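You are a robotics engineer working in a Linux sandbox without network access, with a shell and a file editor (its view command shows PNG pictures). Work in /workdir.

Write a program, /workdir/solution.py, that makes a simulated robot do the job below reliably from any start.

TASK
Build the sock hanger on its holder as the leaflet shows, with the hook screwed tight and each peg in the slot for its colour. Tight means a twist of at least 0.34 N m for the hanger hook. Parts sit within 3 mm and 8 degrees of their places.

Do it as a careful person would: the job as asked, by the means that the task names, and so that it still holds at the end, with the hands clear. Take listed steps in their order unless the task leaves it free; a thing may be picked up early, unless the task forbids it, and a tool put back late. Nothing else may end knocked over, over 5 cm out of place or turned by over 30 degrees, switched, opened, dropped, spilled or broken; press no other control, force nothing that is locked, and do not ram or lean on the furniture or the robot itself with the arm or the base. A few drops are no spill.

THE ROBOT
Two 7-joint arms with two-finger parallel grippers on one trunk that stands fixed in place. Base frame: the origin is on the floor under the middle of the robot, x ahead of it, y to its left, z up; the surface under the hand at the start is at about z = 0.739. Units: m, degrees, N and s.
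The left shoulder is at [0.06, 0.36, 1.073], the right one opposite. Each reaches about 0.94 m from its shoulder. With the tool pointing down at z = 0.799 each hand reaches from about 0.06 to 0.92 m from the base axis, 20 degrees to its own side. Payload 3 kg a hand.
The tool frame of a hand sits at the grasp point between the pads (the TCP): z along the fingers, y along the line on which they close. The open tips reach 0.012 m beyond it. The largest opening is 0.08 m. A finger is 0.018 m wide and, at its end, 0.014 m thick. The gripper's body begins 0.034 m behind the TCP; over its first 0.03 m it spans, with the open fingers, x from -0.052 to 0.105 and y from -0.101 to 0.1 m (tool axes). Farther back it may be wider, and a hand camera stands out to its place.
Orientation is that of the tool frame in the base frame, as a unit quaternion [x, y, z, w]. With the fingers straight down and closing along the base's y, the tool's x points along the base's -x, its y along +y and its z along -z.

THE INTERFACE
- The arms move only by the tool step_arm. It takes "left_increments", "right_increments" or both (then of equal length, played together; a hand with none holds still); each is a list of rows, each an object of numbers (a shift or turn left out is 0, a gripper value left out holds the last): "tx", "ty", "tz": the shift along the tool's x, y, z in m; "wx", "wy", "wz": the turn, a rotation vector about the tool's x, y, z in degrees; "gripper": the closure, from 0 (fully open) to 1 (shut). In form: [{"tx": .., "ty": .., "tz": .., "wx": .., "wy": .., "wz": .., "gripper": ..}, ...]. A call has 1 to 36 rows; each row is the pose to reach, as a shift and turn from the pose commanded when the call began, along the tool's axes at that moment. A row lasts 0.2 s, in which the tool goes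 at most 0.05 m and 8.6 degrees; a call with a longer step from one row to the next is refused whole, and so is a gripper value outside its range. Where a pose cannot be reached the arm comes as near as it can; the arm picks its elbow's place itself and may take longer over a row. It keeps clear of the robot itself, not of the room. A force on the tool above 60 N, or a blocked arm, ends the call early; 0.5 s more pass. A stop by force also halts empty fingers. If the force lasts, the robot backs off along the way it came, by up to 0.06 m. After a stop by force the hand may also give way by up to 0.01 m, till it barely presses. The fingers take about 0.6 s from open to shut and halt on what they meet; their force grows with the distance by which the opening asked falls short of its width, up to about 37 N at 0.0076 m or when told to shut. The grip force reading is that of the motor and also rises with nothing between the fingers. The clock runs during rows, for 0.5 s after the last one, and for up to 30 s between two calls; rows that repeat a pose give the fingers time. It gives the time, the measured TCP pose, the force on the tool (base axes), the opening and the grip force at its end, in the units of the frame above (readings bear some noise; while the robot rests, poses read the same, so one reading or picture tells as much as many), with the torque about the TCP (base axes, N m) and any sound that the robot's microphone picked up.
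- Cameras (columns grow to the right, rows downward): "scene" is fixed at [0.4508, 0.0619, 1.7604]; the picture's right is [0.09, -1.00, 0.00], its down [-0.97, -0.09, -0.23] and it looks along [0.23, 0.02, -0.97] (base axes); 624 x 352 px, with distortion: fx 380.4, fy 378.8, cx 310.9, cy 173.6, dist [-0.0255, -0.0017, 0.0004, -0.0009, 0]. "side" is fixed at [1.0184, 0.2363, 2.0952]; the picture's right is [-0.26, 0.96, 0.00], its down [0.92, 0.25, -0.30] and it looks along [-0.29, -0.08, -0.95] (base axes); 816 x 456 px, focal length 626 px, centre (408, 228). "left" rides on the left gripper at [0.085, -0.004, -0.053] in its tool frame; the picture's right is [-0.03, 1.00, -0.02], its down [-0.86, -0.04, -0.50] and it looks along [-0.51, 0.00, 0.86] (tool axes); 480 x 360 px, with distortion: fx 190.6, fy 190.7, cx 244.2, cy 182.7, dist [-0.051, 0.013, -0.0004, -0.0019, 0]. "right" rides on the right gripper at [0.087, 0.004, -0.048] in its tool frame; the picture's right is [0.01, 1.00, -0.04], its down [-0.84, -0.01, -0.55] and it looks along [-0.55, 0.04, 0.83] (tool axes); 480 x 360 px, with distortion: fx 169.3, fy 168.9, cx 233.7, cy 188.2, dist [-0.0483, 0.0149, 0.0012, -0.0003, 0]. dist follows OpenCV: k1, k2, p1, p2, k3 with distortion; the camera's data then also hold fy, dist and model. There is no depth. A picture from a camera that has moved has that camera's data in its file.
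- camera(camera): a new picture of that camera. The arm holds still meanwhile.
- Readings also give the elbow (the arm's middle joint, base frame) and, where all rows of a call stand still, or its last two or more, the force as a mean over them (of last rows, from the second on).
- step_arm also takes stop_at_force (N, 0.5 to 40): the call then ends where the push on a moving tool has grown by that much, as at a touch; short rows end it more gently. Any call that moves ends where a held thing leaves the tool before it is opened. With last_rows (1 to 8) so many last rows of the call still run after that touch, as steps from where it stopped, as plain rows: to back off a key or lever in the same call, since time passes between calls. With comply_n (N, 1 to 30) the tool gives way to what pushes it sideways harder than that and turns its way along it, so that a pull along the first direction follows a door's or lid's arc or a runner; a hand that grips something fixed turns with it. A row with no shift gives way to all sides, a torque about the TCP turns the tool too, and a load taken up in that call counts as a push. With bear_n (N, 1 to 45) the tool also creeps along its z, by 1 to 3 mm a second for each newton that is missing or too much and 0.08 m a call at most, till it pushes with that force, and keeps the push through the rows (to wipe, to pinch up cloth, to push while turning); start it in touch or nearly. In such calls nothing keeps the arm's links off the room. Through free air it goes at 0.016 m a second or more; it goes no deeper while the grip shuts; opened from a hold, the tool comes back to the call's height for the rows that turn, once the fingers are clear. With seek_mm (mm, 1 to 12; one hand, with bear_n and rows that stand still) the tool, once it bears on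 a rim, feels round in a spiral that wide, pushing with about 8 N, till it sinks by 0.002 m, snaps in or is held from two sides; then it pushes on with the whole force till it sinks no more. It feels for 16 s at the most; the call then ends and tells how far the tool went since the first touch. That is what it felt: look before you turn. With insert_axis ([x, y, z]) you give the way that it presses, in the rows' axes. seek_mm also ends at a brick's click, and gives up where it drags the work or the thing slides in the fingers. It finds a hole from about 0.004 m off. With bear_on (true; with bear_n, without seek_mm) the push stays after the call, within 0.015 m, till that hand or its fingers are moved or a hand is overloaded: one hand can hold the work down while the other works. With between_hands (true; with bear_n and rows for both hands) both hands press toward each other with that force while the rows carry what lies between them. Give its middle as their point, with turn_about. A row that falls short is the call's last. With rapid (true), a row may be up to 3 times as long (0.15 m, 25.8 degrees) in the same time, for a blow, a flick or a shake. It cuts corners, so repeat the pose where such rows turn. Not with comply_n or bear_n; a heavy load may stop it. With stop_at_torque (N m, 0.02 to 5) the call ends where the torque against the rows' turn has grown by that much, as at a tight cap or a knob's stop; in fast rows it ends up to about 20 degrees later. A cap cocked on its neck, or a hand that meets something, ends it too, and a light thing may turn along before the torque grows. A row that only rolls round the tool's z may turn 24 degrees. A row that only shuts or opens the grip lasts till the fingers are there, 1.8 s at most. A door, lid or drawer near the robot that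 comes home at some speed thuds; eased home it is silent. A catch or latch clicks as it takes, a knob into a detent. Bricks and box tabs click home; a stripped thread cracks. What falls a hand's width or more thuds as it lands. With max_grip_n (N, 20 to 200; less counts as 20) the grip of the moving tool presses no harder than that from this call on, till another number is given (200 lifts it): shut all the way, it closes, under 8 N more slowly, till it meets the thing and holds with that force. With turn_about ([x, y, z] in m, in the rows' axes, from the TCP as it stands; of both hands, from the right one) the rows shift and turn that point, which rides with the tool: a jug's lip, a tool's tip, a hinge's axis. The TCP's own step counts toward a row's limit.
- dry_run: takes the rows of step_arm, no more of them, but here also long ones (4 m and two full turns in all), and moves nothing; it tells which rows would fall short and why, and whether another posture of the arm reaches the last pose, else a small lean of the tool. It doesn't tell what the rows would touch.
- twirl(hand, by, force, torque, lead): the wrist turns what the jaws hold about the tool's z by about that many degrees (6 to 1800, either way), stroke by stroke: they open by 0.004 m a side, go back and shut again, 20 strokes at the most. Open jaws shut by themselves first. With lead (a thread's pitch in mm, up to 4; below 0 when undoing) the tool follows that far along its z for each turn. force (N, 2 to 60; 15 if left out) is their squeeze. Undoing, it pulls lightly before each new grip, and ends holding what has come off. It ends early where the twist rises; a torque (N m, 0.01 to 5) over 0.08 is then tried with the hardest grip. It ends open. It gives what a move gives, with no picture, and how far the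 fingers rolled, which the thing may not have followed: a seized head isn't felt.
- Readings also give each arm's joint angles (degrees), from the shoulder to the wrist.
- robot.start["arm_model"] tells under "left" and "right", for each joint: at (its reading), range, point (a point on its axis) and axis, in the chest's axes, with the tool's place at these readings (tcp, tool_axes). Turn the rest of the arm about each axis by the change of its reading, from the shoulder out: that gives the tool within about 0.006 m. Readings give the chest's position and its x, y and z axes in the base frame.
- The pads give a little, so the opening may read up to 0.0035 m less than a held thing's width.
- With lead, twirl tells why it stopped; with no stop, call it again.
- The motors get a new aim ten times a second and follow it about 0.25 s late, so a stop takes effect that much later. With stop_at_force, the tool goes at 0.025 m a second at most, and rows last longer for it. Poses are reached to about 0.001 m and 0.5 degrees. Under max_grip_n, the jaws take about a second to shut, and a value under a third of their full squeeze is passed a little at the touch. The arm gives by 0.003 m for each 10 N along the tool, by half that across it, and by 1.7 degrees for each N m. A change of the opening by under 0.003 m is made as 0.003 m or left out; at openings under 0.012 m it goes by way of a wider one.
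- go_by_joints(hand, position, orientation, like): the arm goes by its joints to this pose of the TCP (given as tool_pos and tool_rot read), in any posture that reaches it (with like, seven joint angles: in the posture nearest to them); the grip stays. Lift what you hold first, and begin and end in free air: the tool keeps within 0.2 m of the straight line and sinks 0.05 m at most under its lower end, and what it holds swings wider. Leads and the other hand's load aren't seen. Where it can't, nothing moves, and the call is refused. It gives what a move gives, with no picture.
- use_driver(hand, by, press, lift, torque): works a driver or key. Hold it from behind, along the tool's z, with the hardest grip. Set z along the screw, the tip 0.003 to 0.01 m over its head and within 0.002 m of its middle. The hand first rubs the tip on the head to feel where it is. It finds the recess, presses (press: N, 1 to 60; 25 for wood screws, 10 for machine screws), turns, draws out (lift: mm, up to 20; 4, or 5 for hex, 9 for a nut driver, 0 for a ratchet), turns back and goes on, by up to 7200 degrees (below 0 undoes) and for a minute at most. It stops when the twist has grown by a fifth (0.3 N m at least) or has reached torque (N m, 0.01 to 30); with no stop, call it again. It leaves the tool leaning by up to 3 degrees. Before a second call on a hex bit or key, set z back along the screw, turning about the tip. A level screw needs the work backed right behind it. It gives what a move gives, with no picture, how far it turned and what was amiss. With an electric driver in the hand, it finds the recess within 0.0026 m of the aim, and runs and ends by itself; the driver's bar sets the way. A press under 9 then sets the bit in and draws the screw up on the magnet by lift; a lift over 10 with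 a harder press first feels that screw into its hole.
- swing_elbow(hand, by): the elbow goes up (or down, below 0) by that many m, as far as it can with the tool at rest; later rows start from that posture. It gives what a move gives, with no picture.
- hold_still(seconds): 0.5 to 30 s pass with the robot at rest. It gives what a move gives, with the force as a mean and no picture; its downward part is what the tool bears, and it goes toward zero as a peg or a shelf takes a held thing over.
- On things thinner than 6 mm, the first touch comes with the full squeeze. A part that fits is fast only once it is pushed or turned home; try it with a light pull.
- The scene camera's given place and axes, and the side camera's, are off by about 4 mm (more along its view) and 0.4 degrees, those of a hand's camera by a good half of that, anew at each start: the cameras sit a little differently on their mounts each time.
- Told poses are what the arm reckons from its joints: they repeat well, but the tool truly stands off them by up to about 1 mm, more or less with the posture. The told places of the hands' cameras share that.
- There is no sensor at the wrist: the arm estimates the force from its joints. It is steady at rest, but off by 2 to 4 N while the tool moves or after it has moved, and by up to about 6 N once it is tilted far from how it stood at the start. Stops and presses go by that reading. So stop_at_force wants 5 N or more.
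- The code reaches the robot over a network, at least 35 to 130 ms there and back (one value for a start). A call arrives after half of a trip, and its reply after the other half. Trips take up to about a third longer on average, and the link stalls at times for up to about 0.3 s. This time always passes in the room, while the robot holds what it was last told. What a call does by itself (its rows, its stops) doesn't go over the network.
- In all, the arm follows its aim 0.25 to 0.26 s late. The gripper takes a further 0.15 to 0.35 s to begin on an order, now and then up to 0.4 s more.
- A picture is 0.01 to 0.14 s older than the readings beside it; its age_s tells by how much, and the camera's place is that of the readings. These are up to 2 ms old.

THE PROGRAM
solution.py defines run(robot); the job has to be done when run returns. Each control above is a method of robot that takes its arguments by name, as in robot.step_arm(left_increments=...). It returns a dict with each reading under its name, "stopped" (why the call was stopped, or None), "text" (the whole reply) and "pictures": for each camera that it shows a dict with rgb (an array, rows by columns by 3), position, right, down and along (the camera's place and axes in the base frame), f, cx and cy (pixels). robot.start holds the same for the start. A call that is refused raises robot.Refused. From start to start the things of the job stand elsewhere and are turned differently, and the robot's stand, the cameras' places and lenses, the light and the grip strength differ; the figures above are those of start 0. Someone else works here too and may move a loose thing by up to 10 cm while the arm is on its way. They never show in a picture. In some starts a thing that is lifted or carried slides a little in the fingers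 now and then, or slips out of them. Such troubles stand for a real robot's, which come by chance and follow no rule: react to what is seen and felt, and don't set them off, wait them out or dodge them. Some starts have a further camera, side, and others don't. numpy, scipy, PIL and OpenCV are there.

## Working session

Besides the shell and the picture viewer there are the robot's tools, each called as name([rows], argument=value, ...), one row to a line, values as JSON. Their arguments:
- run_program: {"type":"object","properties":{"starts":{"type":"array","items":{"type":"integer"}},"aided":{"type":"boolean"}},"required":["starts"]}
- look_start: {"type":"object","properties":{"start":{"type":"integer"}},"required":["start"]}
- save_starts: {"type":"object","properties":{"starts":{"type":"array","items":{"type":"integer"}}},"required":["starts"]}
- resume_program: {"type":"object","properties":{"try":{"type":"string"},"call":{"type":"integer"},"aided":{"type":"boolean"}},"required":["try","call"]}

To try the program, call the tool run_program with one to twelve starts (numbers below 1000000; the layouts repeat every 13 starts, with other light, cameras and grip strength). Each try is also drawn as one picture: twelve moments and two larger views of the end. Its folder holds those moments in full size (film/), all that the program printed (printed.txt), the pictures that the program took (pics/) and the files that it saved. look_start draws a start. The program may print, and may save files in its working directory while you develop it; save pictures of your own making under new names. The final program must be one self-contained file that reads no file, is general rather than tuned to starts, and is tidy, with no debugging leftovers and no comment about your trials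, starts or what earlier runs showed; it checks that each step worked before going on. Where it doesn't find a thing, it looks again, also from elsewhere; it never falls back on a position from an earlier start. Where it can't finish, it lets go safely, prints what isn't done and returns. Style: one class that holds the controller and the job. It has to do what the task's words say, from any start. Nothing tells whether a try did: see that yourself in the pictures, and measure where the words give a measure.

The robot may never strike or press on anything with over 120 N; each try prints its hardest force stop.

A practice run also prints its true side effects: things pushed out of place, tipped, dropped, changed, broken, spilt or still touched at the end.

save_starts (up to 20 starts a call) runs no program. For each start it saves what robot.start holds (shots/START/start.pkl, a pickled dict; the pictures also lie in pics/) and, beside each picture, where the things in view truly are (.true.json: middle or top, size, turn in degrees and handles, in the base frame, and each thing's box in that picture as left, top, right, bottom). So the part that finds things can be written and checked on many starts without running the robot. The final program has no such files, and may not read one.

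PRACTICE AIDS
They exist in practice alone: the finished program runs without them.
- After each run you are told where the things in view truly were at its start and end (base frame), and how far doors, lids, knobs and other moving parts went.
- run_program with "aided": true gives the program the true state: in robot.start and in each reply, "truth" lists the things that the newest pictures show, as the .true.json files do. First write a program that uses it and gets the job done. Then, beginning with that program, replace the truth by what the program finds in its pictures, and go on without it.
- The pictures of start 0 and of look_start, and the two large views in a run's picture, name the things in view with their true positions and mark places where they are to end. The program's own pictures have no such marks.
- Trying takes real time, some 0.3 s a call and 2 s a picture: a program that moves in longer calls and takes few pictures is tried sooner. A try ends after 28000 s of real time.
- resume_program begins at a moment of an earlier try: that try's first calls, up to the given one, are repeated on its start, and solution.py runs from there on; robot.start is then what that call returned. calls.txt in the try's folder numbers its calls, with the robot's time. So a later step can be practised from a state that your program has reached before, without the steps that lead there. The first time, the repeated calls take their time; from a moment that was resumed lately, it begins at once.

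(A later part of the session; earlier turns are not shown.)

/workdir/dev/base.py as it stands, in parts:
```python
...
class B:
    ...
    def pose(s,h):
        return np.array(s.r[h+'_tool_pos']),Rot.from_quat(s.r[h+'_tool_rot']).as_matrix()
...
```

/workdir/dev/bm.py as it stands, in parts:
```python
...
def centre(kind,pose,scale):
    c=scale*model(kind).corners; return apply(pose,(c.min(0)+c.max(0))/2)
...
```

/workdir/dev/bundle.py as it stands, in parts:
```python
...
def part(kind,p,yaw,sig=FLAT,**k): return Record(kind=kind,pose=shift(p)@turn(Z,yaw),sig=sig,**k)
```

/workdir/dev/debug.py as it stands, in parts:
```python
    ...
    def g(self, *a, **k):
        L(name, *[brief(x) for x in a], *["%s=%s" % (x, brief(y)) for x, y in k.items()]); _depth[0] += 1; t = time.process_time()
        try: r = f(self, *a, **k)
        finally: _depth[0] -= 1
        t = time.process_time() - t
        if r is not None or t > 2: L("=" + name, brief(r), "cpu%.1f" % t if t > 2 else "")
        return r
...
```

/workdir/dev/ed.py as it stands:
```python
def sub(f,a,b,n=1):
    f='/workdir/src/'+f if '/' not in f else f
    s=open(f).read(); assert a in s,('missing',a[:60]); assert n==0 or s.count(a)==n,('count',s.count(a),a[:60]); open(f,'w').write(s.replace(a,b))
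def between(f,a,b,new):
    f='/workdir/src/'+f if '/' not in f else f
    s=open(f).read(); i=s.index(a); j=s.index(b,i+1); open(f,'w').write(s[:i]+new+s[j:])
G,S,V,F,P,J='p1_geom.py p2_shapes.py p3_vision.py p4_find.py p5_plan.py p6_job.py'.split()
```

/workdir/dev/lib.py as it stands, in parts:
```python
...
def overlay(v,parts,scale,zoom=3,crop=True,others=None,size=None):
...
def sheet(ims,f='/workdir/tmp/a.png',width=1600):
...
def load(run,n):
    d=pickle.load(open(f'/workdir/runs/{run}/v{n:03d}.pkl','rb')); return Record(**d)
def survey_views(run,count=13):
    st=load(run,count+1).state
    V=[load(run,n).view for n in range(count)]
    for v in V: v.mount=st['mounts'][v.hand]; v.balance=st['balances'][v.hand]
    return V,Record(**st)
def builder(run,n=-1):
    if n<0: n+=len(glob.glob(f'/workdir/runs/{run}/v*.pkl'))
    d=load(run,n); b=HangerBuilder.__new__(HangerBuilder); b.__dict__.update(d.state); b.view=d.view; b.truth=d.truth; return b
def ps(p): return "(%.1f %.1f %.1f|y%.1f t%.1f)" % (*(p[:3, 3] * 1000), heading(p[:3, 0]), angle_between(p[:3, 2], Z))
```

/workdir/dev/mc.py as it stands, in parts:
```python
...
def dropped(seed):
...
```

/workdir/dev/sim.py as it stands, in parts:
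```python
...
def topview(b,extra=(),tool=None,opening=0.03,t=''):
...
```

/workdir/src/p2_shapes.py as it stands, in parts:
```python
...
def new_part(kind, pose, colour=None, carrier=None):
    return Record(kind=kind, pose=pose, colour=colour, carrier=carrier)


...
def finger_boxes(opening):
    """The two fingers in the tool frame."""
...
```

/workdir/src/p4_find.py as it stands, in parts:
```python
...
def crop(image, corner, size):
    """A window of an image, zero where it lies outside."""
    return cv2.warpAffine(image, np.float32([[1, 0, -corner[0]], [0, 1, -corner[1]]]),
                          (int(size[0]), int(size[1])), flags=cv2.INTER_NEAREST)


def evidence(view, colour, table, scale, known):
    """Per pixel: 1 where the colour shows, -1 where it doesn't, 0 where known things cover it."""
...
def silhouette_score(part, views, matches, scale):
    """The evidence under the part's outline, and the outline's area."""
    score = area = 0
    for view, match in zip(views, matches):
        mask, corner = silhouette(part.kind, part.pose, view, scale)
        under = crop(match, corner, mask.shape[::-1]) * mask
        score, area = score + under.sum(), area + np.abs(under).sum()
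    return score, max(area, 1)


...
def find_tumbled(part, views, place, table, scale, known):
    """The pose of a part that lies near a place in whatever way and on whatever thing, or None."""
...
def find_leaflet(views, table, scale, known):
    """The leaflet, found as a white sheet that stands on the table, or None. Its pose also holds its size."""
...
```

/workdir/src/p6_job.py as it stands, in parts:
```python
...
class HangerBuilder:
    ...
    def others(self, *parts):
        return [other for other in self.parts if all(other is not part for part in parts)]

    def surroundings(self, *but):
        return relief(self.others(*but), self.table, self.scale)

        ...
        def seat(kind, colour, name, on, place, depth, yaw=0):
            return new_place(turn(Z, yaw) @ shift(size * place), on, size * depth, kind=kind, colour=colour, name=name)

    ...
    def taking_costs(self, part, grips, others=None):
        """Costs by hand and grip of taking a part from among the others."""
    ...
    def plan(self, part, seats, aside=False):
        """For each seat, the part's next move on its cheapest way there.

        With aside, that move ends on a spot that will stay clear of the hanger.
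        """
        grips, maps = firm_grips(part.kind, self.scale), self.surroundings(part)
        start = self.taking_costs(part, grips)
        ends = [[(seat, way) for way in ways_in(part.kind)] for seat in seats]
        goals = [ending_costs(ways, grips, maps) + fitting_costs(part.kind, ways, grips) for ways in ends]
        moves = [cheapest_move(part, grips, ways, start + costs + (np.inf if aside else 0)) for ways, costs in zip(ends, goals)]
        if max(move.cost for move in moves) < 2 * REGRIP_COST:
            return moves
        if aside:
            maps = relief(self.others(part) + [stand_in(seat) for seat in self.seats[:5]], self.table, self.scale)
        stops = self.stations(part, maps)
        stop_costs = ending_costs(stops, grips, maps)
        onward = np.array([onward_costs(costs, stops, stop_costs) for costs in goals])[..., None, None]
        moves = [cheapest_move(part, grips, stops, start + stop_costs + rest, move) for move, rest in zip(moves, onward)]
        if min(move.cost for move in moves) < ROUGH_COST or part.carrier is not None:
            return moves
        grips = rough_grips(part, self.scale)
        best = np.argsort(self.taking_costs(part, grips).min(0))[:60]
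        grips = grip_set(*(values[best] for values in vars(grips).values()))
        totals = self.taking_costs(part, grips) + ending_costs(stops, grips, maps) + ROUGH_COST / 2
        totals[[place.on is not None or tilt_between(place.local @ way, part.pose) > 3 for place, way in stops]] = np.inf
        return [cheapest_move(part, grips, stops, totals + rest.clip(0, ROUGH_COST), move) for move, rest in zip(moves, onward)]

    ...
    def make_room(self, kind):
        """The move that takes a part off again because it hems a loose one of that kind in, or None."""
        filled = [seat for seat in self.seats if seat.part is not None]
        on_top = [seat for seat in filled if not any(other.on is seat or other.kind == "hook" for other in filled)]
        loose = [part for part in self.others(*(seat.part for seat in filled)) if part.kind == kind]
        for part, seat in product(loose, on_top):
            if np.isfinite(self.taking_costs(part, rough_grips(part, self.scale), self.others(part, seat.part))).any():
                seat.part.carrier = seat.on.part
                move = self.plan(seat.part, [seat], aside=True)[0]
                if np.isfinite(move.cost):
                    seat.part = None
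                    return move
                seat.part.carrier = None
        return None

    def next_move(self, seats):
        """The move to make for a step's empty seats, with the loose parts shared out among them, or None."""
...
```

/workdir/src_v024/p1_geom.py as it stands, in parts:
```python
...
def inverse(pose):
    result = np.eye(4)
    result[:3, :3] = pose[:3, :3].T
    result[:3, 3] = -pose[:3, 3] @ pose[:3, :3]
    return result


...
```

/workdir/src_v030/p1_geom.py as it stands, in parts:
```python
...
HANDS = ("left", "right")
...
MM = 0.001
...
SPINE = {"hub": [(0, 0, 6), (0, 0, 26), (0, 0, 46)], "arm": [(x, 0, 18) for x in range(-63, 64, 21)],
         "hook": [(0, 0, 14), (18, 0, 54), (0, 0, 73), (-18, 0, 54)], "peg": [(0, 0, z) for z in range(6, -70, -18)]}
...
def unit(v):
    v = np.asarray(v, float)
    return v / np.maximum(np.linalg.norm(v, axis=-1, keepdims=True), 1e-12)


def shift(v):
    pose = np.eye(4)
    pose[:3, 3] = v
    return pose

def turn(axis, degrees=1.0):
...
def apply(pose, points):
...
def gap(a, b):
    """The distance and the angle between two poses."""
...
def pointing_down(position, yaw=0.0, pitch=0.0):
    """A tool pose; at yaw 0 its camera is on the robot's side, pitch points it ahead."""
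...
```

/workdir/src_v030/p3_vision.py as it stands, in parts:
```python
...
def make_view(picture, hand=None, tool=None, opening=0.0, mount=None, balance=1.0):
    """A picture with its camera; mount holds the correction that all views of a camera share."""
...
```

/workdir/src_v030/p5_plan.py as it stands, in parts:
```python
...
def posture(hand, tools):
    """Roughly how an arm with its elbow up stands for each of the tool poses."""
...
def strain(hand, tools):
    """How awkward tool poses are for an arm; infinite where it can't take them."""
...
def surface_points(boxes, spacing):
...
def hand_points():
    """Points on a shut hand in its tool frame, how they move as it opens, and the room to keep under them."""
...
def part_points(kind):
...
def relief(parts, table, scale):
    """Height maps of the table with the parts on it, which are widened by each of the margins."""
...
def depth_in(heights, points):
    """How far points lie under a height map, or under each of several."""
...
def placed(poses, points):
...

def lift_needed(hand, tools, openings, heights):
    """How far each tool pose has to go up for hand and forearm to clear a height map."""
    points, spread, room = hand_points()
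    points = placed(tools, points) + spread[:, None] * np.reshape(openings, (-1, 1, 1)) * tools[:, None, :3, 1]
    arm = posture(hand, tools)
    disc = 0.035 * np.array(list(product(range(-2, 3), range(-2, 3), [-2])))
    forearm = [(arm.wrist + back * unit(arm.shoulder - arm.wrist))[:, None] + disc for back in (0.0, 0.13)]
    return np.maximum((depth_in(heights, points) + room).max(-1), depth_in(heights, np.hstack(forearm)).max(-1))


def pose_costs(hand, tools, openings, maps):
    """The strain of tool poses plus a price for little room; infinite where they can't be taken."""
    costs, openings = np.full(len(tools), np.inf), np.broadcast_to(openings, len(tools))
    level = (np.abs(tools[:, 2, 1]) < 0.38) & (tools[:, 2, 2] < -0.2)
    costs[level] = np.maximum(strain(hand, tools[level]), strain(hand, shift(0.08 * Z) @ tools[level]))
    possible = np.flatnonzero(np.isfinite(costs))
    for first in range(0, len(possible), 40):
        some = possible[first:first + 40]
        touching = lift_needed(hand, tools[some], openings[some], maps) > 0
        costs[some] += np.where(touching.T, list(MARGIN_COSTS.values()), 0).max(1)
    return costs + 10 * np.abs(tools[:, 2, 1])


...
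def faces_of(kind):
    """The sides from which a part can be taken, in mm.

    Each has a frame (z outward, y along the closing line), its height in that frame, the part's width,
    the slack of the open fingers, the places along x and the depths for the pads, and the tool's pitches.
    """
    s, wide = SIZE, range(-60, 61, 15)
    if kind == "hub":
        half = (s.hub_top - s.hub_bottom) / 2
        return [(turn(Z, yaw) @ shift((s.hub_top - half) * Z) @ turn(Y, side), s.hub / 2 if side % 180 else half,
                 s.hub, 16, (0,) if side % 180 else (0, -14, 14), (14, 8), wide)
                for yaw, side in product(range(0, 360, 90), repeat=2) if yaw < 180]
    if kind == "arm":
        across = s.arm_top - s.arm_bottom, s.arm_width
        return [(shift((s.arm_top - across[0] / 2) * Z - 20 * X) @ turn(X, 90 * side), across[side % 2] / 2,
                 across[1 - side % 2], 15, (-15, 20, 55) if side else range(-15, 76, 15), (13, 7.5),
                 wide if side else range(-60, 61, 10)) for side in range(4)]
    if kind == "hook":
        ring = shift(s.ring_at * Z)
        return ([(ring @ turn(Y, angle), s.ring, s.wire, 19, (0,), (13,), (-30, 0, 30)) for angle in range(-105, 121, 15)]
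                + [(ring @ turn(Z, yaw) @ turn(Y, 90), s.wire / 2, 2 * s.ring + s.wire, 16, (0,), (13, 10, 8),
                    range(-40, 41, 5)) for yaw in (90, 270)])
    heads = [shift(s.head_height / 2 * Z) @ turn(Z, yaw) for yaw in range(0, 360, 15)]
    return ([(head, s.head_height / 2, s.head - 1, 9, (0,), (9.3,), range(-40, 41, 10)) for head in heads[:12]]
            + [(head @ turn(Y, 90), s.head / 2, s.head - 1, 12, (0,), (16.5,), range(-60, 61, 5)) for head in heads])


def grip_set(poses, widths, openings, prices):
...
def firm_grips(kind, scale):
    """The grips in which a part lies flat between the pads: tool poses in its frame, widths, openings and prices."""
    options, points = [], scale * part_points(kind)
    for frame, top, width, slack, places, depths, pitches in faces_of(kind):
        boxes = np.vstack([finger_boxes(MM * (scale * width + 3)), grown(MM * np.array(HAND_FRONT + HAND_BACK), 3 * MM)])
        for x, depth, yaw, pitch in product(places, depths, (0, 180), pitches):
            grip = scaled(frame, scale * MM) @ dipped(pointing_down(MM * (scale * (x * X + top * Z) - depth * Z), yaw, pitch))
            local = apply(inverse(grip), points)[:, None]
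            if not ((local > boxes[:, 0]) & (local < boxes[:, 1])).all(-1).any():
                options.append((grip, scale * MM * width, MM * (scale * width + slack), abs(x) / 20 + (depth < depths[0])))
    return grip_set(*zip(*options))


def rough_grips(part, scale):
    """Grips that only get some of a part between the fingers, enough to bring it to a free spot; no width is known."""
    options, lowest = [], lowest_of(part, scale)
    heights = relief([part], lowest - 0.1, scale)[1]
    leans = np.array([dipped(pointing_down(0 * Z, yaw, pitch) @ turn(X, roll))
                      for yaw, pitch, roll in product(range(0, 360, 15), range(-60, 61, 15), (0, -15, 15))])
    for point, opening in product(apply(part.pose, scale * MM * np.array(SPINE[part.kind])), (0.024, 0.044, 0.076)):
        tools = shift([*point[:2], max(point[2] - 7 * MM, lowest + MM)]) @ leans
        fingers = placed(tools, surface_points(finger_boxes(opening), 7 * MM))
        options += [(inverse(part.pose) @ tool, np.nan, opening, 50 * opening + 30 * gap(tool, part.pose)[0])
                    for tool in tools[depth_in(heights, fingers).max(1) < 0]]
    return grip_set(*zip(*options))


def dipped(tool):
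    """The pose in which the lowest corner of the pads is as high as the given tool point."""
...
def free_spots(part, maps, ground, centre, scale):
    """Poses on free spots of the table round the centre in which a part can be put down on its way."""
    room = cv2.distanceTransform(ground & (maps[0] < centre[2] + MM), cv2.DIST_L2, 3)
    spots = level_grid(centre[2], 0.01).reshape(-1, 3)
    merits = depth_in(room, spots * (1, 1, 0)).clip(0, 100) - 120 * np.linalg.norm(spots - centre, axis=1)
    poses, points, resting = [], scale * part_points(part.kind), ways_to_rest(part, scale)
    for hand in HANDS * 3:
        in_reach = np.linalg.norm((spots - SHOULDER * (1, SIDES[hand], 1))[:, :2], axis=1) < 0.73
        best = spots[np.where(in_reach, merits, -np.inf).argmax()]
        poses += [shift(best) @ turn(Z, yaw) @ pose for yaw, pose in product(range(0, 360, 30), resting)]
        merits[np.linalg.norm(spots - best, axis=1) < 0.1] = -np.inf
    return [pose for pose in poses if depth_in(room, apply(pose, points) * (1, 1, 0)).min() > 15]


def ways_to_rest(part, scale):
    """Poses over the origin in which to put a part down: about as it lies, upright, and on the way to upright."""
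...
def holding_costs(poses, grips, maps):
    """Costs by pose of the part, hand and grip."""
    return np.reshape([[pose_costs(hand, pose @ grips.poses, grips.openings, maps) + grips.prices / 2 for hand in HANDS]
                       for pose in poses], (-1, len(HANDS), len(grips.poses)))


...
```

View /workdir/tmp/a.png

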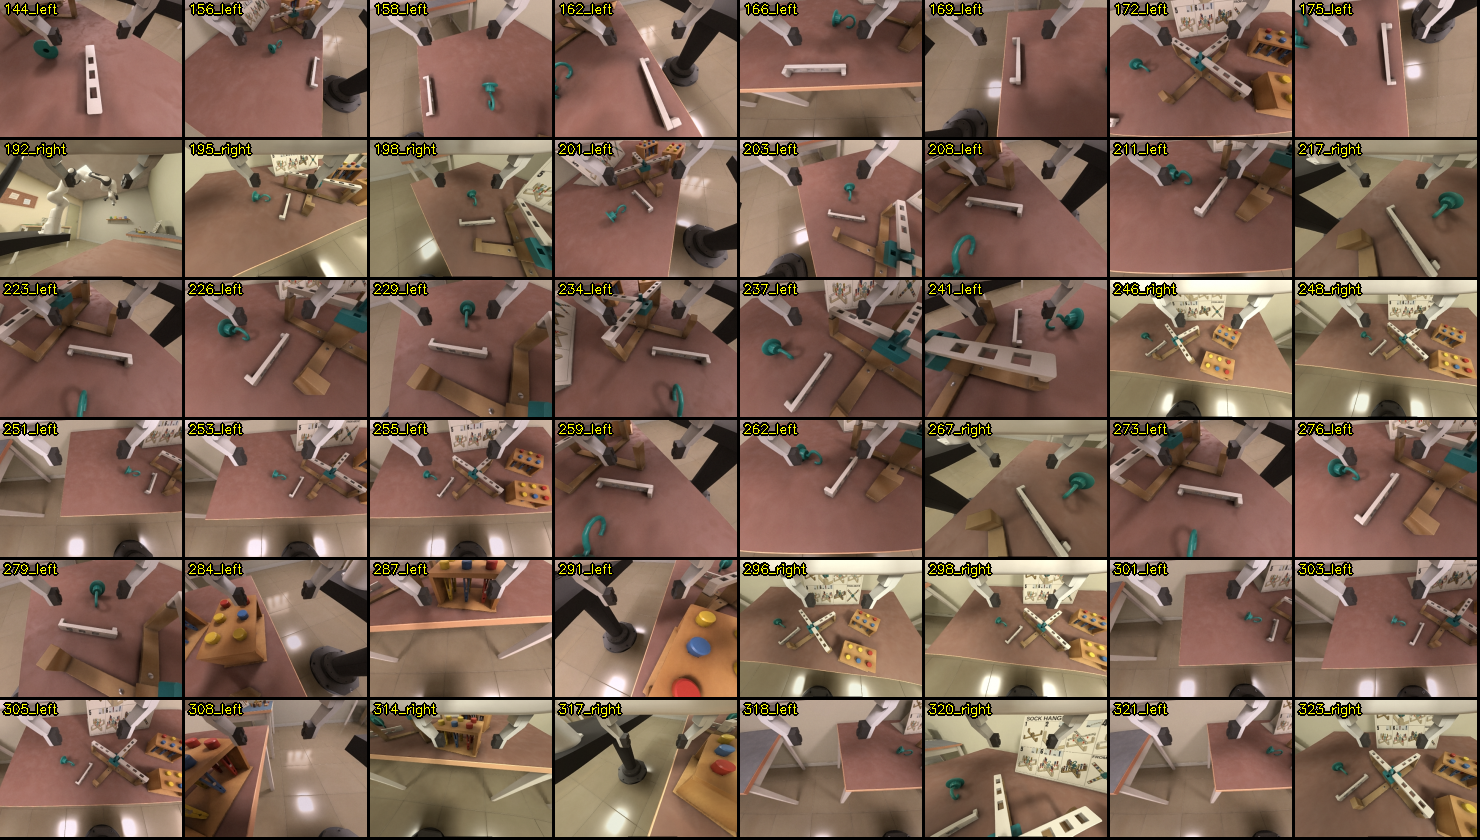

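```bash
cd /workdir/dev; cat >> lib.py <<'EOF'
def raw_view(run,n,b,opening=0.08):
    """a picture of a run without debug files, with mounts from builder b of the same start"""
    f=glob.glob(f'/workdir/runs/{run}/pics/{n:03d}_*.png')[0]; hand=f[:-4].split('_')[-1]
    d=json.load(open(f[:-4]+'.json')); d['rgb']=cv2.imread(f)[...,::-1].copy()
    v=make_view(d); ref=[x for x in b.refs if x.hand==hand][0]
    return make_view(d,hand,v.told@inverse(ref.told)@ref.tool,opening,b.mounts[hand],b.balances[hand])
EOF
rm -f ../tmp/a.png; cat > x.py <<'EOF'
from lib import *
b=builder('032_start63',40); b.refs=survey_views('032_start63')[0]
known=[p for p in b.parts if p.kind!='hook']
print([(p.kind,ps(p.pose)) for p in known if p.kind in('arm',)])
ims=[]
for ns in ((208,211,217),(223,226,229),(273,276,279)):
    V=[raw_view('031_start63',n,b) for n in ns]
    _bm=best_match; R=[]
    def bm(*a,**k):
        r=_bm(*a,**k); R.append(r); print(ps(r.pose),'%.2f %.2f %.0f'%(r.share,r.cover,r.merit)); return r
    import lib; lib.best_match=bm
    print(find_tumbled(new_part('arm',None,'white'),V,np.array([.699,.089,b.table+.012]),b.table,b.scale,known) is not None)
    lib.best_match=_bm
    ims+=[overlay(v,[R[-1]],b.scale,2,size=260) for v in V]+[np.uint8(127+127*cv2.resize(evidence(v,'white',b.table,b.scale,known),None,fx=.5,fy=.5))[::-1,::-1,None].repeat(3,2) for v in V]
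sheet(ims)
EOF
python x.py
```

```text
[('arm', '(669.0 -128.1 807.9|y-137.5 t0.0)'), ('arm', '(789.8 -20.2 807.9|y41.0 t0.0)'), ('arm', '(674.0 -13.8 807.9|y132.6 t0.0)'), ('arm', '(784.0 -132.9 807.9|y-47.1 t0.0)')]
(705.4 97.9 750.8|y143.2 t89.6) 0.77 0.15 929
(705.3 97.8 750.7|y143.0 t89.6) 0.77 0.15 940
(705.3 97.8 750.7|y143.0 t89.6) 0.77 0.15 940
False
(706.0 97.8 751.4|y143.1 t90.1) 0.82 0.10 732
(706.0 97.8 751.4|y143.0 t90.1) 0.82 0.10 738
(706.0 97.8 751.4|y143.0 t90.1) 0.82 0.10 738
False
(706.1 97.7 751.1|y143.1 t90.0) 0.83 0.09 718
(706.1 97.7 751.1|y143.1 t90.0) 0.83 0.09 714
(706.1 97.7 751.1|y143.1 t90.0) 0.83 0.09 714
False
```

View /workdir/tmp/a.png

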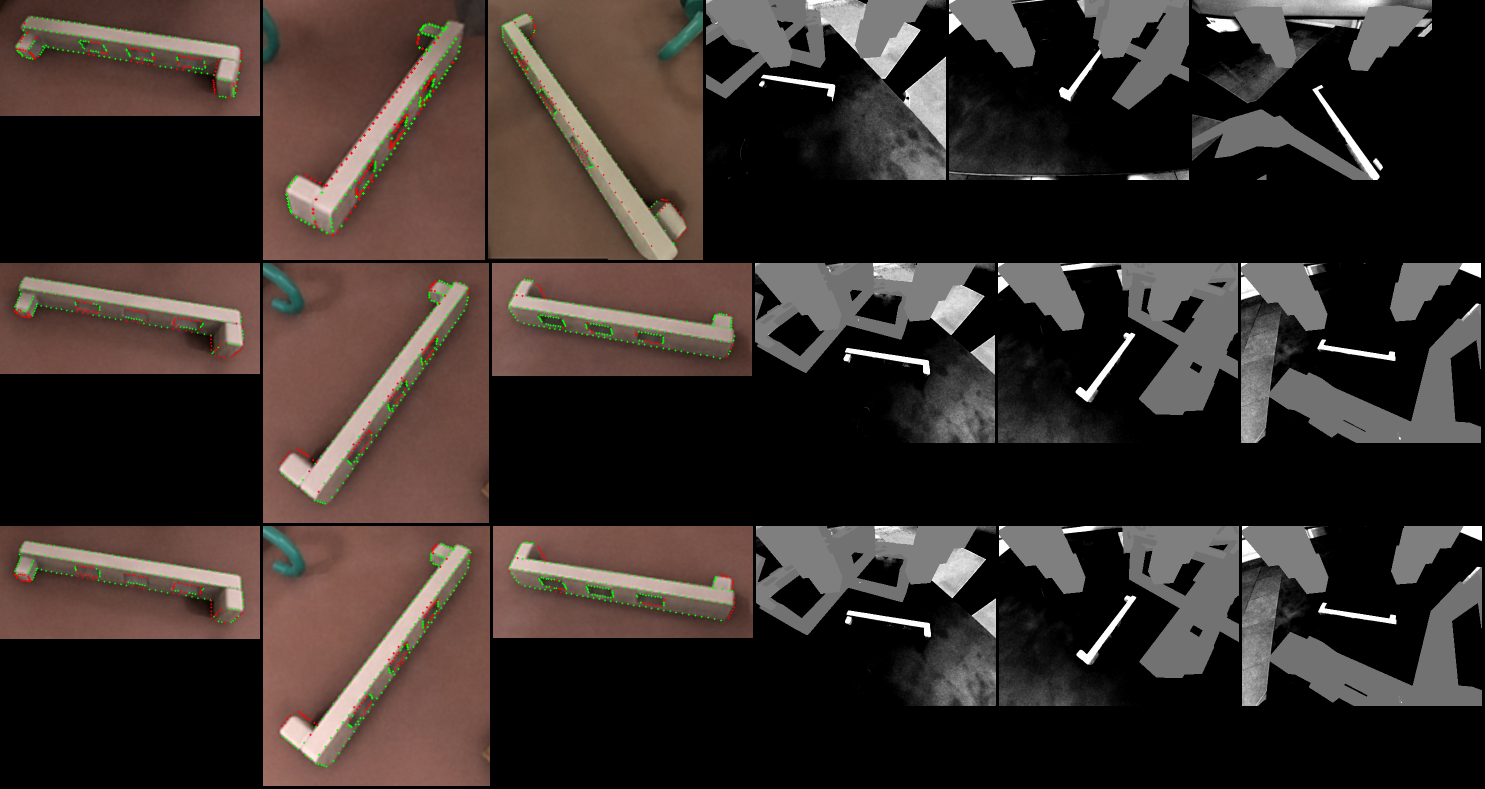

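```bash
cd /workdir; cat dev/drop.py dev/bm2; cat > tmp/e.py <<'EOF'
exec(open('/workdir/dev/ed.py').read())
sub(F,'''    """The evidence under the part's outline, and the outline's area."""''','''    """The evidence under the part's outline, and the outline's area. An arm's shaded sides may not look white."""''')
sub(F,'''        under = crop(match, corner, mask.shape[::-1]) * mask
''','''        under = crop(match, corner, mask.shape[::-1]).clip(-0.35 if part.kind == "arm" else -1) * mask
''')
sub(P,'across[1 - side % 2], 15, (-15','across[1 - side % 2], (15, 34)[side % 2], (-15')
sub(P,'''    return [pose for pose in poses if depth_in(room, apply(pose, points) * (1, 1, 0)).min() > 15]
''','''    points = placed(np.array(poses), scale * part_points(part.kind))
    room_to_topple = 10 + 0.35 * (points[..., 2] - centre[2]) / MM
    return np.array(poses)[(depth_in(room, points * (1, 1, 0)) > room_to_topple).all(1)]
''')
sub(P,'poses, points, resting = [], scale * part_points(part.kind), ways_to_rest(part, scale)','poses, resting = [], ways_to_rest(part, scale)')
between(P,'    for point, opening in product(apply(part.pose, scale * MM * np.array(SPINE','    return grip_set(*zip(*options))\n\n\ndef dipped','''    spine = apply(part.pose, scale * MM * np.array(SPINE[part.kind]))
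    for point, opening in product(spine, (0.024, 0.044, 0.06, 0.076)):
        tools = shift([*point[:2], max(point[2] - 12 * MM, lowest + MM)]) @ leans
        fingers = placed(tools, surface_points(finger_boxes(opening), 7 * MM))
        for tool in tools[depth_in(heights, fingers).max(1) < 0]:
            skew = tool[:3, 1] @ unit(spine[-1] - spine[0])
            options.append((inverse(part.pose) @ tool, np.nan, opening, 20 * (opening + gap(tool, part.pose)[0] + skew ** 4)))
''')
EOF
python tmp/e.py; cd dev; cat > x.py <<'EOF'
from sim import *
b=builder('032_start62',20)
p=[p for p in b.parts if p.kind=='arm' and p.pose[0,3]>.9][0]
V,st=survey_views('032_start62'); lf=find_leaflet(V,b.table,b.scale,[b.holder]); b.leaflet.pose=lf.pose
t=time.time(); g=rough_grips(p,b.scale); c=b.taking_costs(p,g).min(0); print(len(c),time.time()-t)
for i in np.argsort(c+g.prices/2)[:8]: T=p.pose@g.poses[i]; print(c[i].round(1),g.prices[i].round(1),ps(g.poses[i]),g.openings[i],'skew',np.degrees(np.arcsin(g.poses[i][0,1])).round(),'roll',T[2,1].round(2),posture('left',T).stretch)
m=b.next_move(b.seats[:1]); print(m.cost,ps(m.grip))
EOF
python x.py
```

```text
# forced drops
_play = HangerBuilder.play; _pick = HangerBuilder.lift_out
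_D = Record(rng=None, left=None, done=set())
def lift_out(self, move):
    if _D.rng is None: _D.rng = np.random.default_rng(int(1e6 * self.table) + SEED)
    _D.left = None
    if id(move.part) not in _D.done and _D.rng.random() < DROP.get(move.part.kind, 0):
        _D.left = int(_D.rng.integers(2, 16))
    _D.done.add(id(move.part))
    _pick(self, move)
def play(self, hand, poses, opening=None, **options):
    if self.load and _D.left is not None and not options:
        if len(poses) < _D.left:
            _D.left = max(1, _D.left - len(poses) - 2)
        else:
            k = _D.left; _D.left = None; some = poses[:k + 3]; rows = rows_for(self.aims[hand], some)
            g = float(np.clip(1 - (self.opening(hand) + 0.014) / 0.08, 0, 1))
            for r in rows[max(k - 2, 0):]: r["gripper"] = g
            self.reading = self.robot.step_arm(**{hand + "_increments": rows}); self.aims[hand] = some[-1]
            L("DROP", self.load.part.kind, self.load.part.colour)
            _play(self, hand, [self.aims[hand]], 0.0)
            return False
    return _play(self, hand, poses, opening, **options)
HangerBuilder.play = play; HangerBuilder.lift_out = lift_out
#!/bin/bash
cd /workdir/dev; export OMP_NUM_THREADS=1
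timeout 560 python3 bm.py 0 2 $1 > /tmp/a.txt 2>&1 & timeout 560 python3 bm.py 1 2 $1 > /tmp/b.txt 2>&1; wait; cat /tmp/a.txt /tmp/b.txt | sort
6038 0.4282102584838867
13.7 12.3 (63.5 0.0 25.2|y-51.4 t146.8) 0.06 skew -57.0 roll 0.22 0.7091065216342121
16.4 14.3 (63.5 0.0 24.4|y-51.4 t133.1) 0.076 skew -60.0 roll 0.18 0.7025589252203276
17.1 13.9 (42.3 0.0 24.4|y-51.4 t133.1) 0.076 skew -60.0 roll 0.18 0.7098340033819859
inf 5.5 (63.5 0.0 22.9|y38.6 t165.0) 0.076 skew 37.0 roll 0.26 0.7581589509510813
inf 5.5 (63.5 0.0 22.9|y38.6 t165.0) 0.076 skew 37.0 roll -0.26 0.8152799935963845
inf 5.9 (63.5 0.0 20.1|y38.6 t165.0) 0.076 skew 39.0 roll 0.0 0.7465437760397388
inf 6.6 (63.5 0.0 24.7|y38.6 t158.9) 0.076 skew 41.0 roll 0.25 0.7240541186329481
inf 4.7 (63.5 0.0 24.7|y38.6 t158.9) 0.076 skew 33.0 roll -0.25 0.7766398771662147
52.82139601067512 (63.5 0.0 25.2|y-51.4 t146.8)
```

```bash
cd /workdir/dev; rm -f ../tmp/a.png; cat >> x.py <<'EOF'
maps=b.surroundings(p); pt=apply(p.pose,b.scale*MM*np.array([63,0,6]))
heights = relief([p], b.table - 0.1, b.scale)[1]
for yaw in (-30,-45,-60,-75,-90):
  for flip in (0,180):
    print(yaw,flip,end=': ')
    for pitch in (15,30,45,60):
      for roll in (-20,0,20):
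        T=shift(pt)@dipped(pointing_down(0*Z,yaw,pitch)@turn(X,roll)@turn(Z,flip)); a=posture('left',T)
        if a.stretch<0.73: print('p%d r%d s%.0f b%.0f l%.0f f%.0f %.0f|'%(pitch,roll,a.stretch*1000,a.bend,1000*lift_needed('left',T[None],.06,maps[0])[0],1000*depth_in(heights,apply(T,surface_points(finger_boxes(.06), 7 * MM))).max(),strain('left',T)),end=' ')
    print()
sheet([cv2.resize(topview(b,tool=p.pose@m.grip,opening=.06),None,fx=3,fy=3)])
EOF
python x.py | tail -10
```

```text
-30 0: p15 r-20 s727 b47 l1 f19 inf| p30 r-20 s701 b17 l20 f19 4| p30 r0 s711 b28 l9 f10 5| p45 r-20 s692 b-4 l45 f22 5| p45 r0 s696 b4 l37 f12 4| p45 r20 s715 b24 l40 f-9 7| p60 r-20 s701 b-19 l65 f20 8| p60 r0 s697 b-15 l62 f16 7| p60 r20 s708 b0 l64 f-102 7| 
-30 180: p15 r-20 s727 b47 l1 f19 inf| p30 r-20 s701 b17 l1 f19 5| p30 r0 s711 b28 l-6 f10 inf| p45 r-20 s692 b-4 l1 f22 5| p45 r0 s696 b4 l-4 f12 inf| p45 r20 s715 b24 l0 f-9 inf| p60 r-20 s701 b-19 l56 f20 8| p60 r0 s697 b-15 l33 f16 inf| p60 r20 s708 b0 l30 f-102 inf| 
-45 0: p15 r-20 s719 b41 l1 f16 inf| p30 r-20 s698 b15 l13 f13 4| p30 r0 s719 b41 l9 f-107 inf| p45 r-20 s692 b-4 l40 f18 5| p45 r0 s704 b14 l37 f-107 5| p60 r-20 s699 b-19 l64 f18 7| p60 r0 s701 b-6 l62 f-107 7| 
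-45 180: p15 r-20 s719 b41 l1 f16 inf| p30 r-20 s698 b15 l1 f13 inf| p30 r0 s719 b41 l-6 f-107 inf| p45 r-20 s692 b-4 l1 f18 inf| p45 r0 s704 b14 l-4 f-107 inf| p60 r-20 s699 b-19 l47 f18 inf| p60 r0 s701 b-6 l13 f-107 inf| 
-60 0: p15 r-20 s715 b35 l1 f-99 5| p30 r-20 s700 b16 l13 f-100 4| p45 r-20 s694 b1 l40 f6 5| p45 r0 s722 b35 l37 f-107 inf| p60 r-20 s696 b-14 l64 f2 7| p60 r0 s719 b17 l62 f-107 inf| 
-60 180: p15 r-20 s715 b35 l1 f-99 inf| p30 r-20 s700 b16 l1 f-100 inf| p45 r-20 s694 b1 l0 f6 inf| p45 r0 s722 b35 l-4 f-107 inf| p60 r-20 s696 b-14 l25 f2 inf| p60 r0 s719 b17 l13 f-107 inf| 
-75 0: p15 r-20 s716 b36 l1 f-99 6| p30 r-20 s707 b23 l13 f-100 5| p45 r-20 s704 b12 l40 f-101 6| p60 r-20 s707 b-1 l64 f-102 7| 
-75 180: p15 r-20 s716 b36 l1 f-99 inf| p30 r-20 s707 b23 l1 f-100 inf| p45 r-20 s704 b12 l11 f-101 inf| p60 r-20 s707 b-1 l31 f-102 inf| 
-90 0: p15 r-20 s721 b44 l1 f-99 inf| p30 r-20 s720 b40 l13 f-100 inf| p45 r-20 s723 b35 l40 f-101 inf| 
-90 180: p15 r-20 s721 b44 l1 f-99 inf| p30 r-20 s720 b40 l1 f-100 inf| p45 r-20 s723 b35 l0 f-101 inf| 
```

View /workdir/tmp/a.png

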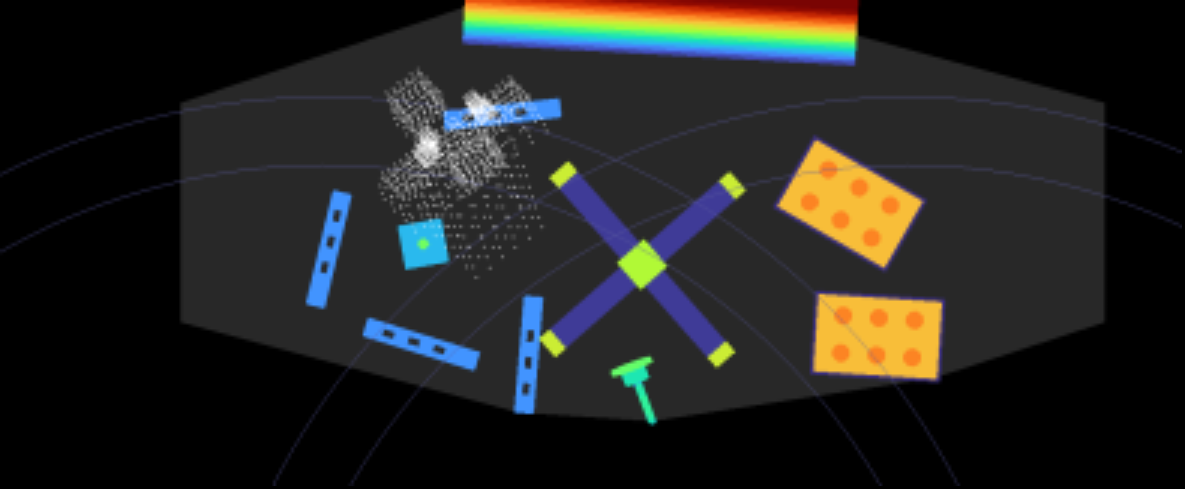

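```bash
cd /workdir/dev; cat > y.py <<'EOF'
from mc import *
def rough2(part, scale, heights, n=300000):
    random = np.random.default_rng(0)
    spine = apply(part.pose, scale * MM * np.array(SPINE[part.kind]))
    openings = random.uniform(0.02, 0.078, n)
    on_pads = random.uniform((-5 * MM, -0.4, 0), (5 * MM, 0.4, 9 * MM), (n, 3))
    on_pads[:, 1] *= openings
    tools = np.tile(np.eye(4), (n, 1, 1))
    tools[:, :3, :3] = Rotation.from_euler("ZYX", random.uniform((0, 115, -21), (360, 245, 21), (n, 3)), True).as_matrix()
    tools[:, :3, 3] = random.choice(spine, n) - np.einsum("nij,nj->ni", tools[:, :3, :3], on_pads)
    skew = tools[:, :3, 1] @ unit(spine[-1] - spine[0])
    prices = 20 * (openings + skew ** 4) + np.abs(on_pads) @ (100, 300, 200)
    costs = prices + np.min([strain(hand, tools) for hand in HANDS], 0)
    keep = np.argsort(costs)[:np.isfinite(costs).sum()]
    points, spread, room = hand_points()
    log=[len(keep)]
    for some in np.split(random.permutation(len(points)), [10, 30, 100, 300, 800]):
        keep = keep[:3000000 // len(some)]
        pts = placed(tools[keep], points[some]) + spread[some, None] * (openings[keep, None] * tools[keep, :3, 1])[:, None]
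        keep = keep[(depth_in(heights, pts) + room[some]).max(1, initial=-1) < 0]; log.append(len(keep))
    return keep,costs[keep],skew[keep],on_pads[keep],tools[keep],openings[keep],log
if __name__=='__main__':
  print(len(hand_points()[0]))
  for seed in range(int(sys.argv[1]),int(sys.argv[1])+int(sys.argv[2])):
    b,p,s=dropped(seed); t=time.process_time()
    k,c,sk,op,T,o,log=rough2(p,b.scale,b.surroundings()[1])
    print('%d:%d%s'%(seed,len(k),'/sk%.0f'%np.degrees(np.arcsin(abs(sk[0]))) if len(k) else ''),end=' ',flush=True)
  print(time.process_time()-t,log)
EOF
export OMP_NUM_THREADS=1; (timeout 560 python y.py 0 40 > ../tmp/mc1.txt &  timeout 560 python y.py 40 40 > ../tmp/mc2.txt; wait); cat ../tmp/mc1.txt ../tmp/mc2.txt
```

```text
1334
0:0 1:0 2:0 3:41/sk24 4:0 5:0 6:0 7:631/sk5 8:0 9:0 10:0 11:0 12:0 13:0 14:0 15:0 16:0 17:0 18:0 19:0 20:36/sk31 21:0 22:0 23:0 24:0 25:0 26:338/sk15 27:11/sk9 28:0 29:0 30:0 31:0 32:0 33:68/sk24 34:0 35:0 36:0 37:0 38:0 39:0 0.7190430029999995 [190659, 27514, 1094, 0, 0, 0, 0]
1334
40:0 41:0 42:0 43:0 44:0 45:0 46:0 47:0 48:0 49:0 50:0 51:0 52:0 53:0 54:0 55:0 56:109/sk12 57:0 58:0 59:0 60:0 61:0 62:0 63:0 64:0 65:0 66:0 67:89/sk14 68:0 69:1/sk50 70:0 71:0 72:0 73:0 74:0 75:0 76:10/sk6 77:0 78:0 79:0 0.6527063919999989 [198693, 12246, 175, 0, 0, 0, 0]
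```

```bash
cd /workdir; cat > tmp/e.py <<'EOF'
exec(open('/workdir/dev/ed.py').read())
sub(P,'''                      for yaw, pitch, roll in product(range(0, 360, 15), range(-60, 61, 15), (0, -15, 15))])''','''                      for yaw, pitch, roll in product(range(0, 360, 12), range(-57, 58, 19), (0, -10, 10, -18, 18))])''')
EOF
python tmp/e.py; cd dev; cat > x.py <<'EOF'
from y import *
for run in ('032_start62','030_start10'):
    b=builder(run,20)
    p=[p for p in b.parts if p.kind=='arm' and p.pose[0,3]>.9][0]
    V,st=survey_views(run); lf=find_leaflet(V,b.table,b.scale,[b.holder]); b.leaflet.pose=lf.pose
    t=time.time(); g=rough_grips(p,b.scale); c=b.taking_costs(p,g).min(0); print(len(c),time.time()-t)
    for i in np.argsort(c+g.prices/2)[:6]: T=p.pose@g.poses[i]; print(c[i].round(1),g.prices[i].round(1),ps(g.poses[i]),g.openings[i],'skew',np.degrees(np.arcsin(g.poses[i][0,1])).round(),'roll',T[2,1].round(2),posture('left',T).stretch.round(3))
    k,c,sk,op,T,o,log=rough2(p,b.scale,b.surroundings()[0]); print(log)
    for i in range(min(6,len(k))): print(c[i].round(1),ps(inverse(p.pose)@T[i]),o[i].round(3),np.degrees(np.arcsin(sk[i])).round(),T[i,2,1].round(2),op[i].round(3))
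EOF
python x.py
```

```text
9822 0.6493775844573975
9.6 2.4 (63.5 0.0 25.7|y11.6 t154.1) 0.044 skew 17.0 roll 0.29 0.715
13.4 7.9 (63.5 0.0 25.6|y-36.4 t138.5) 0.06 skew -46.0 roll 0.24 0.714
13.4 11.0 (63.5 0.0 23.7|y-48.4 t140.9) 0.06 skew -54.0 roll 0.14 0.716
13.6 11.4 (63.5 0.0 23.7|y-48.4 t140.9) 0.076 skew -54.0 roll 0.14 0.716
13.7 12.4 (63.5 0.0 25.6|y-48.4 t138.5) 0.06 skew -57.0 roll 0.24 0.703
inf 14.7 (63.5 0.0 23.3|y47.6 t121.2) 0.076 skew 61.0 roll -0.17 1.004
[18097, 9907, 2097, 682, 210, 60, 23]
8.2 (68.4 2.6 22.2|y14.5 t155.4) 0.042 19.0 0.24 [-0.004 -0.     0.006]
8.9 (62.7 2.5 27.2|y2.1 t154.1) 0.051 8.0 0.29 [ 0.004 -0.     0.009]
9.4 (67.9 6.1 22.8|y24.3 t154.3) 0.053 29.0 0.22 [-0.004  0.002  0.007]
9.7 (66.9 8.3 24.1|y-12.6 t159.2) 0.042 -11.0 0.35 [-0.001  0.006  0.009]
11.0 (61.1 3.3 27.0|y30.3 t154.9) 0.067 34.0 0.27 [0.003 0.002 0.009]
11.5 (59.5 8.0 26.5|y18.1 t152.9) 0.054 22.0 0.15 [0.005 0.008 0.008]
9834 0.6124522686004639
9.6 2.4 (63.5 -0.0 25.7|y11.7 t154.1) 0.044 skew 17.0 roll 0.29 0.715
13.2 2.3 (63.5 -0.0 25.5|y179.7 t138.5) 0.044 skew -11.0 roll -0.24 0.717
13.4 2.6 (63.5 -0.0 25.5|y179.7 t138.5) 0.06 skew -11.0 roll -0.24 0.717
13.4 7.9 (63.5 -0.0 25.5|y-36.3 t138.5) 0.06 skew -46.0 roll 0.24 0.713
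13.3 11.0 (63.5 -0.0 23.7|y-48.3 t140.9) 0.06 skew -54.0 roll 0.14 0.715
13.5 11.4 (63.5 -0.0 23.7|y-48.3 t140.9) 0.076 skew -54.0 roll 0.14 0.715
[18526, 10119, 2157, 700, 214, 60, 25]
8.1 (68.4 2.6 22.2|y14.6 t155.4) 0.042 19.0 0.24 [-0.004 -0.     0.006]
8.8 (62.6 2.5 27.2|y2.2 t154.1) 0.051 8.0 0.29 [ 0.004 -0.     0.009]
9.3 (67.8 6.1 22.7|y24.3 t154.3) 0.053 29.0 0.22 [-0.004  0.002  0.007]
9.7 (66.9 8.3 24.1|y-12.6 t159.2) 0.042 -11.0 0.35 [-0.001  0.006  0.009]
10.9 (61.0 3.3 26.9|y30.3 t154.9) 0.067 34.0 0.27 [0.003 0.002 0.009]
11.4 (59.5 8.0 26.5|y18.1 t152.9) 0.054 22.0 0.15 [0.005 0.008 0.008]
```

```bash
cd /workdir; cat > tmp/e.py <<'EOF'
exec(open('/workdir/dev/ed.py').read())
between(P,'def rough_grips','def dipped','''def rough_grips(part, scale, heights, count=300000):
    """Grips that only get some of a part between the pads, enough to bring it to a free spot; no width is known.

    They are drawn at random and sifted, with ever more points of the hand, for those that clear the part and a height map.
    """
    random, spine = np.random.default_rng(0), apply(part.pose, scale * MM * np.array(SPINE[part.kind]))
    openings = MM * random.uniform(20, 78, count)
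    on_pads = MM * random.uniform((-4, -12, 0), (4, 12, 8), (count, 3))
    turns = Rotation.from_euler("ZYX", random.uniform((0, 115, -21), (360, 245, 21), (count, 3)), degrees=True)
    tools = np.tile(np.eye(4), (count, 1, 1))
    tools[:, :3, :3], tools[:, :3, 3] = turns.as_matrix(), random.choice(spine, count) - turns.apply(on_pads)
    skews = tools[:, :3, 1] @ unit(spine[-1] - spine[0])
    levers = np.linalg.norm(tools[:, :3, 3] - part.pose[:3, 3], axis=1)
    prices = 20 * (openings + levers + skews ** 4) + np.abs(on_pads) @ (100, 200, 200)
    costs = prices + np.min([strain(hand, tools) for hand in HANDS], 0)
    kept = np.argsort(costs)[:np.isfinite(costs).sum()]
    heights = np.maximum(heights, relief([part], 0, scale)[1])
    for spacing in (131, 43, 13, 3):
        kept = kept[:3000 * spacing]
        kept = kept[hand_depth(tools[kept], openings[kept], heights, spacing) < 0]
    return grip_set(inverse(part.pose) @ tools[kept], np.nan * kept, openings[kept], prices[kept])


''')
between(P,'def lift_needed','def pose_costs','''def hand_depth(tools, openings, heights, spacing=1):
    """How far the hand reaches under a height map at each tool pose."""
    points, spread, room = (values[::spacing] for values in hand_points())
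    points = placed(tools, points) + spread[:, None] * np.reshape(openings, (-1, 1, 1)) * tools[:, None, :3, 1]
    return (depth_in(heights, points) + room).max(-1)


def lift_needed(hand, tools, openings, heights):
    """How far each tool pose has to go up for hand and forearm to clear a height map."""
    arm = posture(hand, tools)
    disc = 0.035 * np.array(list(product(range(-2, 3), range(-2, 3), [-2])))
    forearm = [(arm.wrist + back * unit(arm.shoulder - arm.wrist))[:, None] + disc for back in (0.0, 0.13)]
    return np.maximum(hand_depth(tools, openings, heights), depth_in(heights, np.hstack(forearm)).max(-1))


''')
sub(J,'''        grips = rough_grips(part, self.scale)
''','''        grips = rough_grips(part, self.scale, self.surroundings(part)[0])
''')
sub(J,'''            if np.isfinite(self.taking_costs(part, rough_grips(part, self.scale), self.others(part, seat.part))).any():
''','''            grips = rough_grips(part, self.scale, self.surroundings(part, seat.part)[0])
            if np.isfinite(self.taking_costs(part, grips, self.others(part, seat.part))).any():
''')
sub(P,'''                       for pose in poses], (-1, len(HANDS), len(grips.poses)))''','''                       for pose in poses], (len(poses), len(HANDS), len(grips.poses)))''')
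EOF
python tmp/e.py; cd dev; cat > x.py <<'EOF'
from mc import *
for run in ('032_start62','030_start10'):
    b=builder(run,20)
    V,st=survey_views(run); lf=find_leaflet(V,b.table,b.scale,[b.holder]); b.leaflet.pose=lf.pose
    t=time.time(); m=b.next_move(b.seats[:1]); print(m.cost,ps(m.grip),m.opening,time.time()-t)
EOF
export OMP_NUM_THREADS=1; python x.py;  (timeout 500 python mc.py 0 65 > ../tmp/mc1.txt &  timeout 500 python mc.py 65 65 > ../tmp/mc2.txt; wait); cat ../tmp/mc1.txt ../tmp/mc2.txt | tr ' ' '\n' | grep -v inf | tr '\n' ' '
```

```text
45.30886864555548 (61.4 9.9 23.4|y14.5 t153.9) 0.05982373833635385 2.302722454071045
44.714176582035414 (61.3 4.9 25.8|y18.1 t152.9) 0.05447216913820811 2.419811964035034
3:~53 7:16 12:~64 20:~50 22:~58 26:26 27:~57 28:~55 33:~51 45:~63 50:~57 56:23 67:18 69:~74 76:~52 82:19 104:~57 106:~55 119:~48 120:~62 122:~73 125:~55 
```

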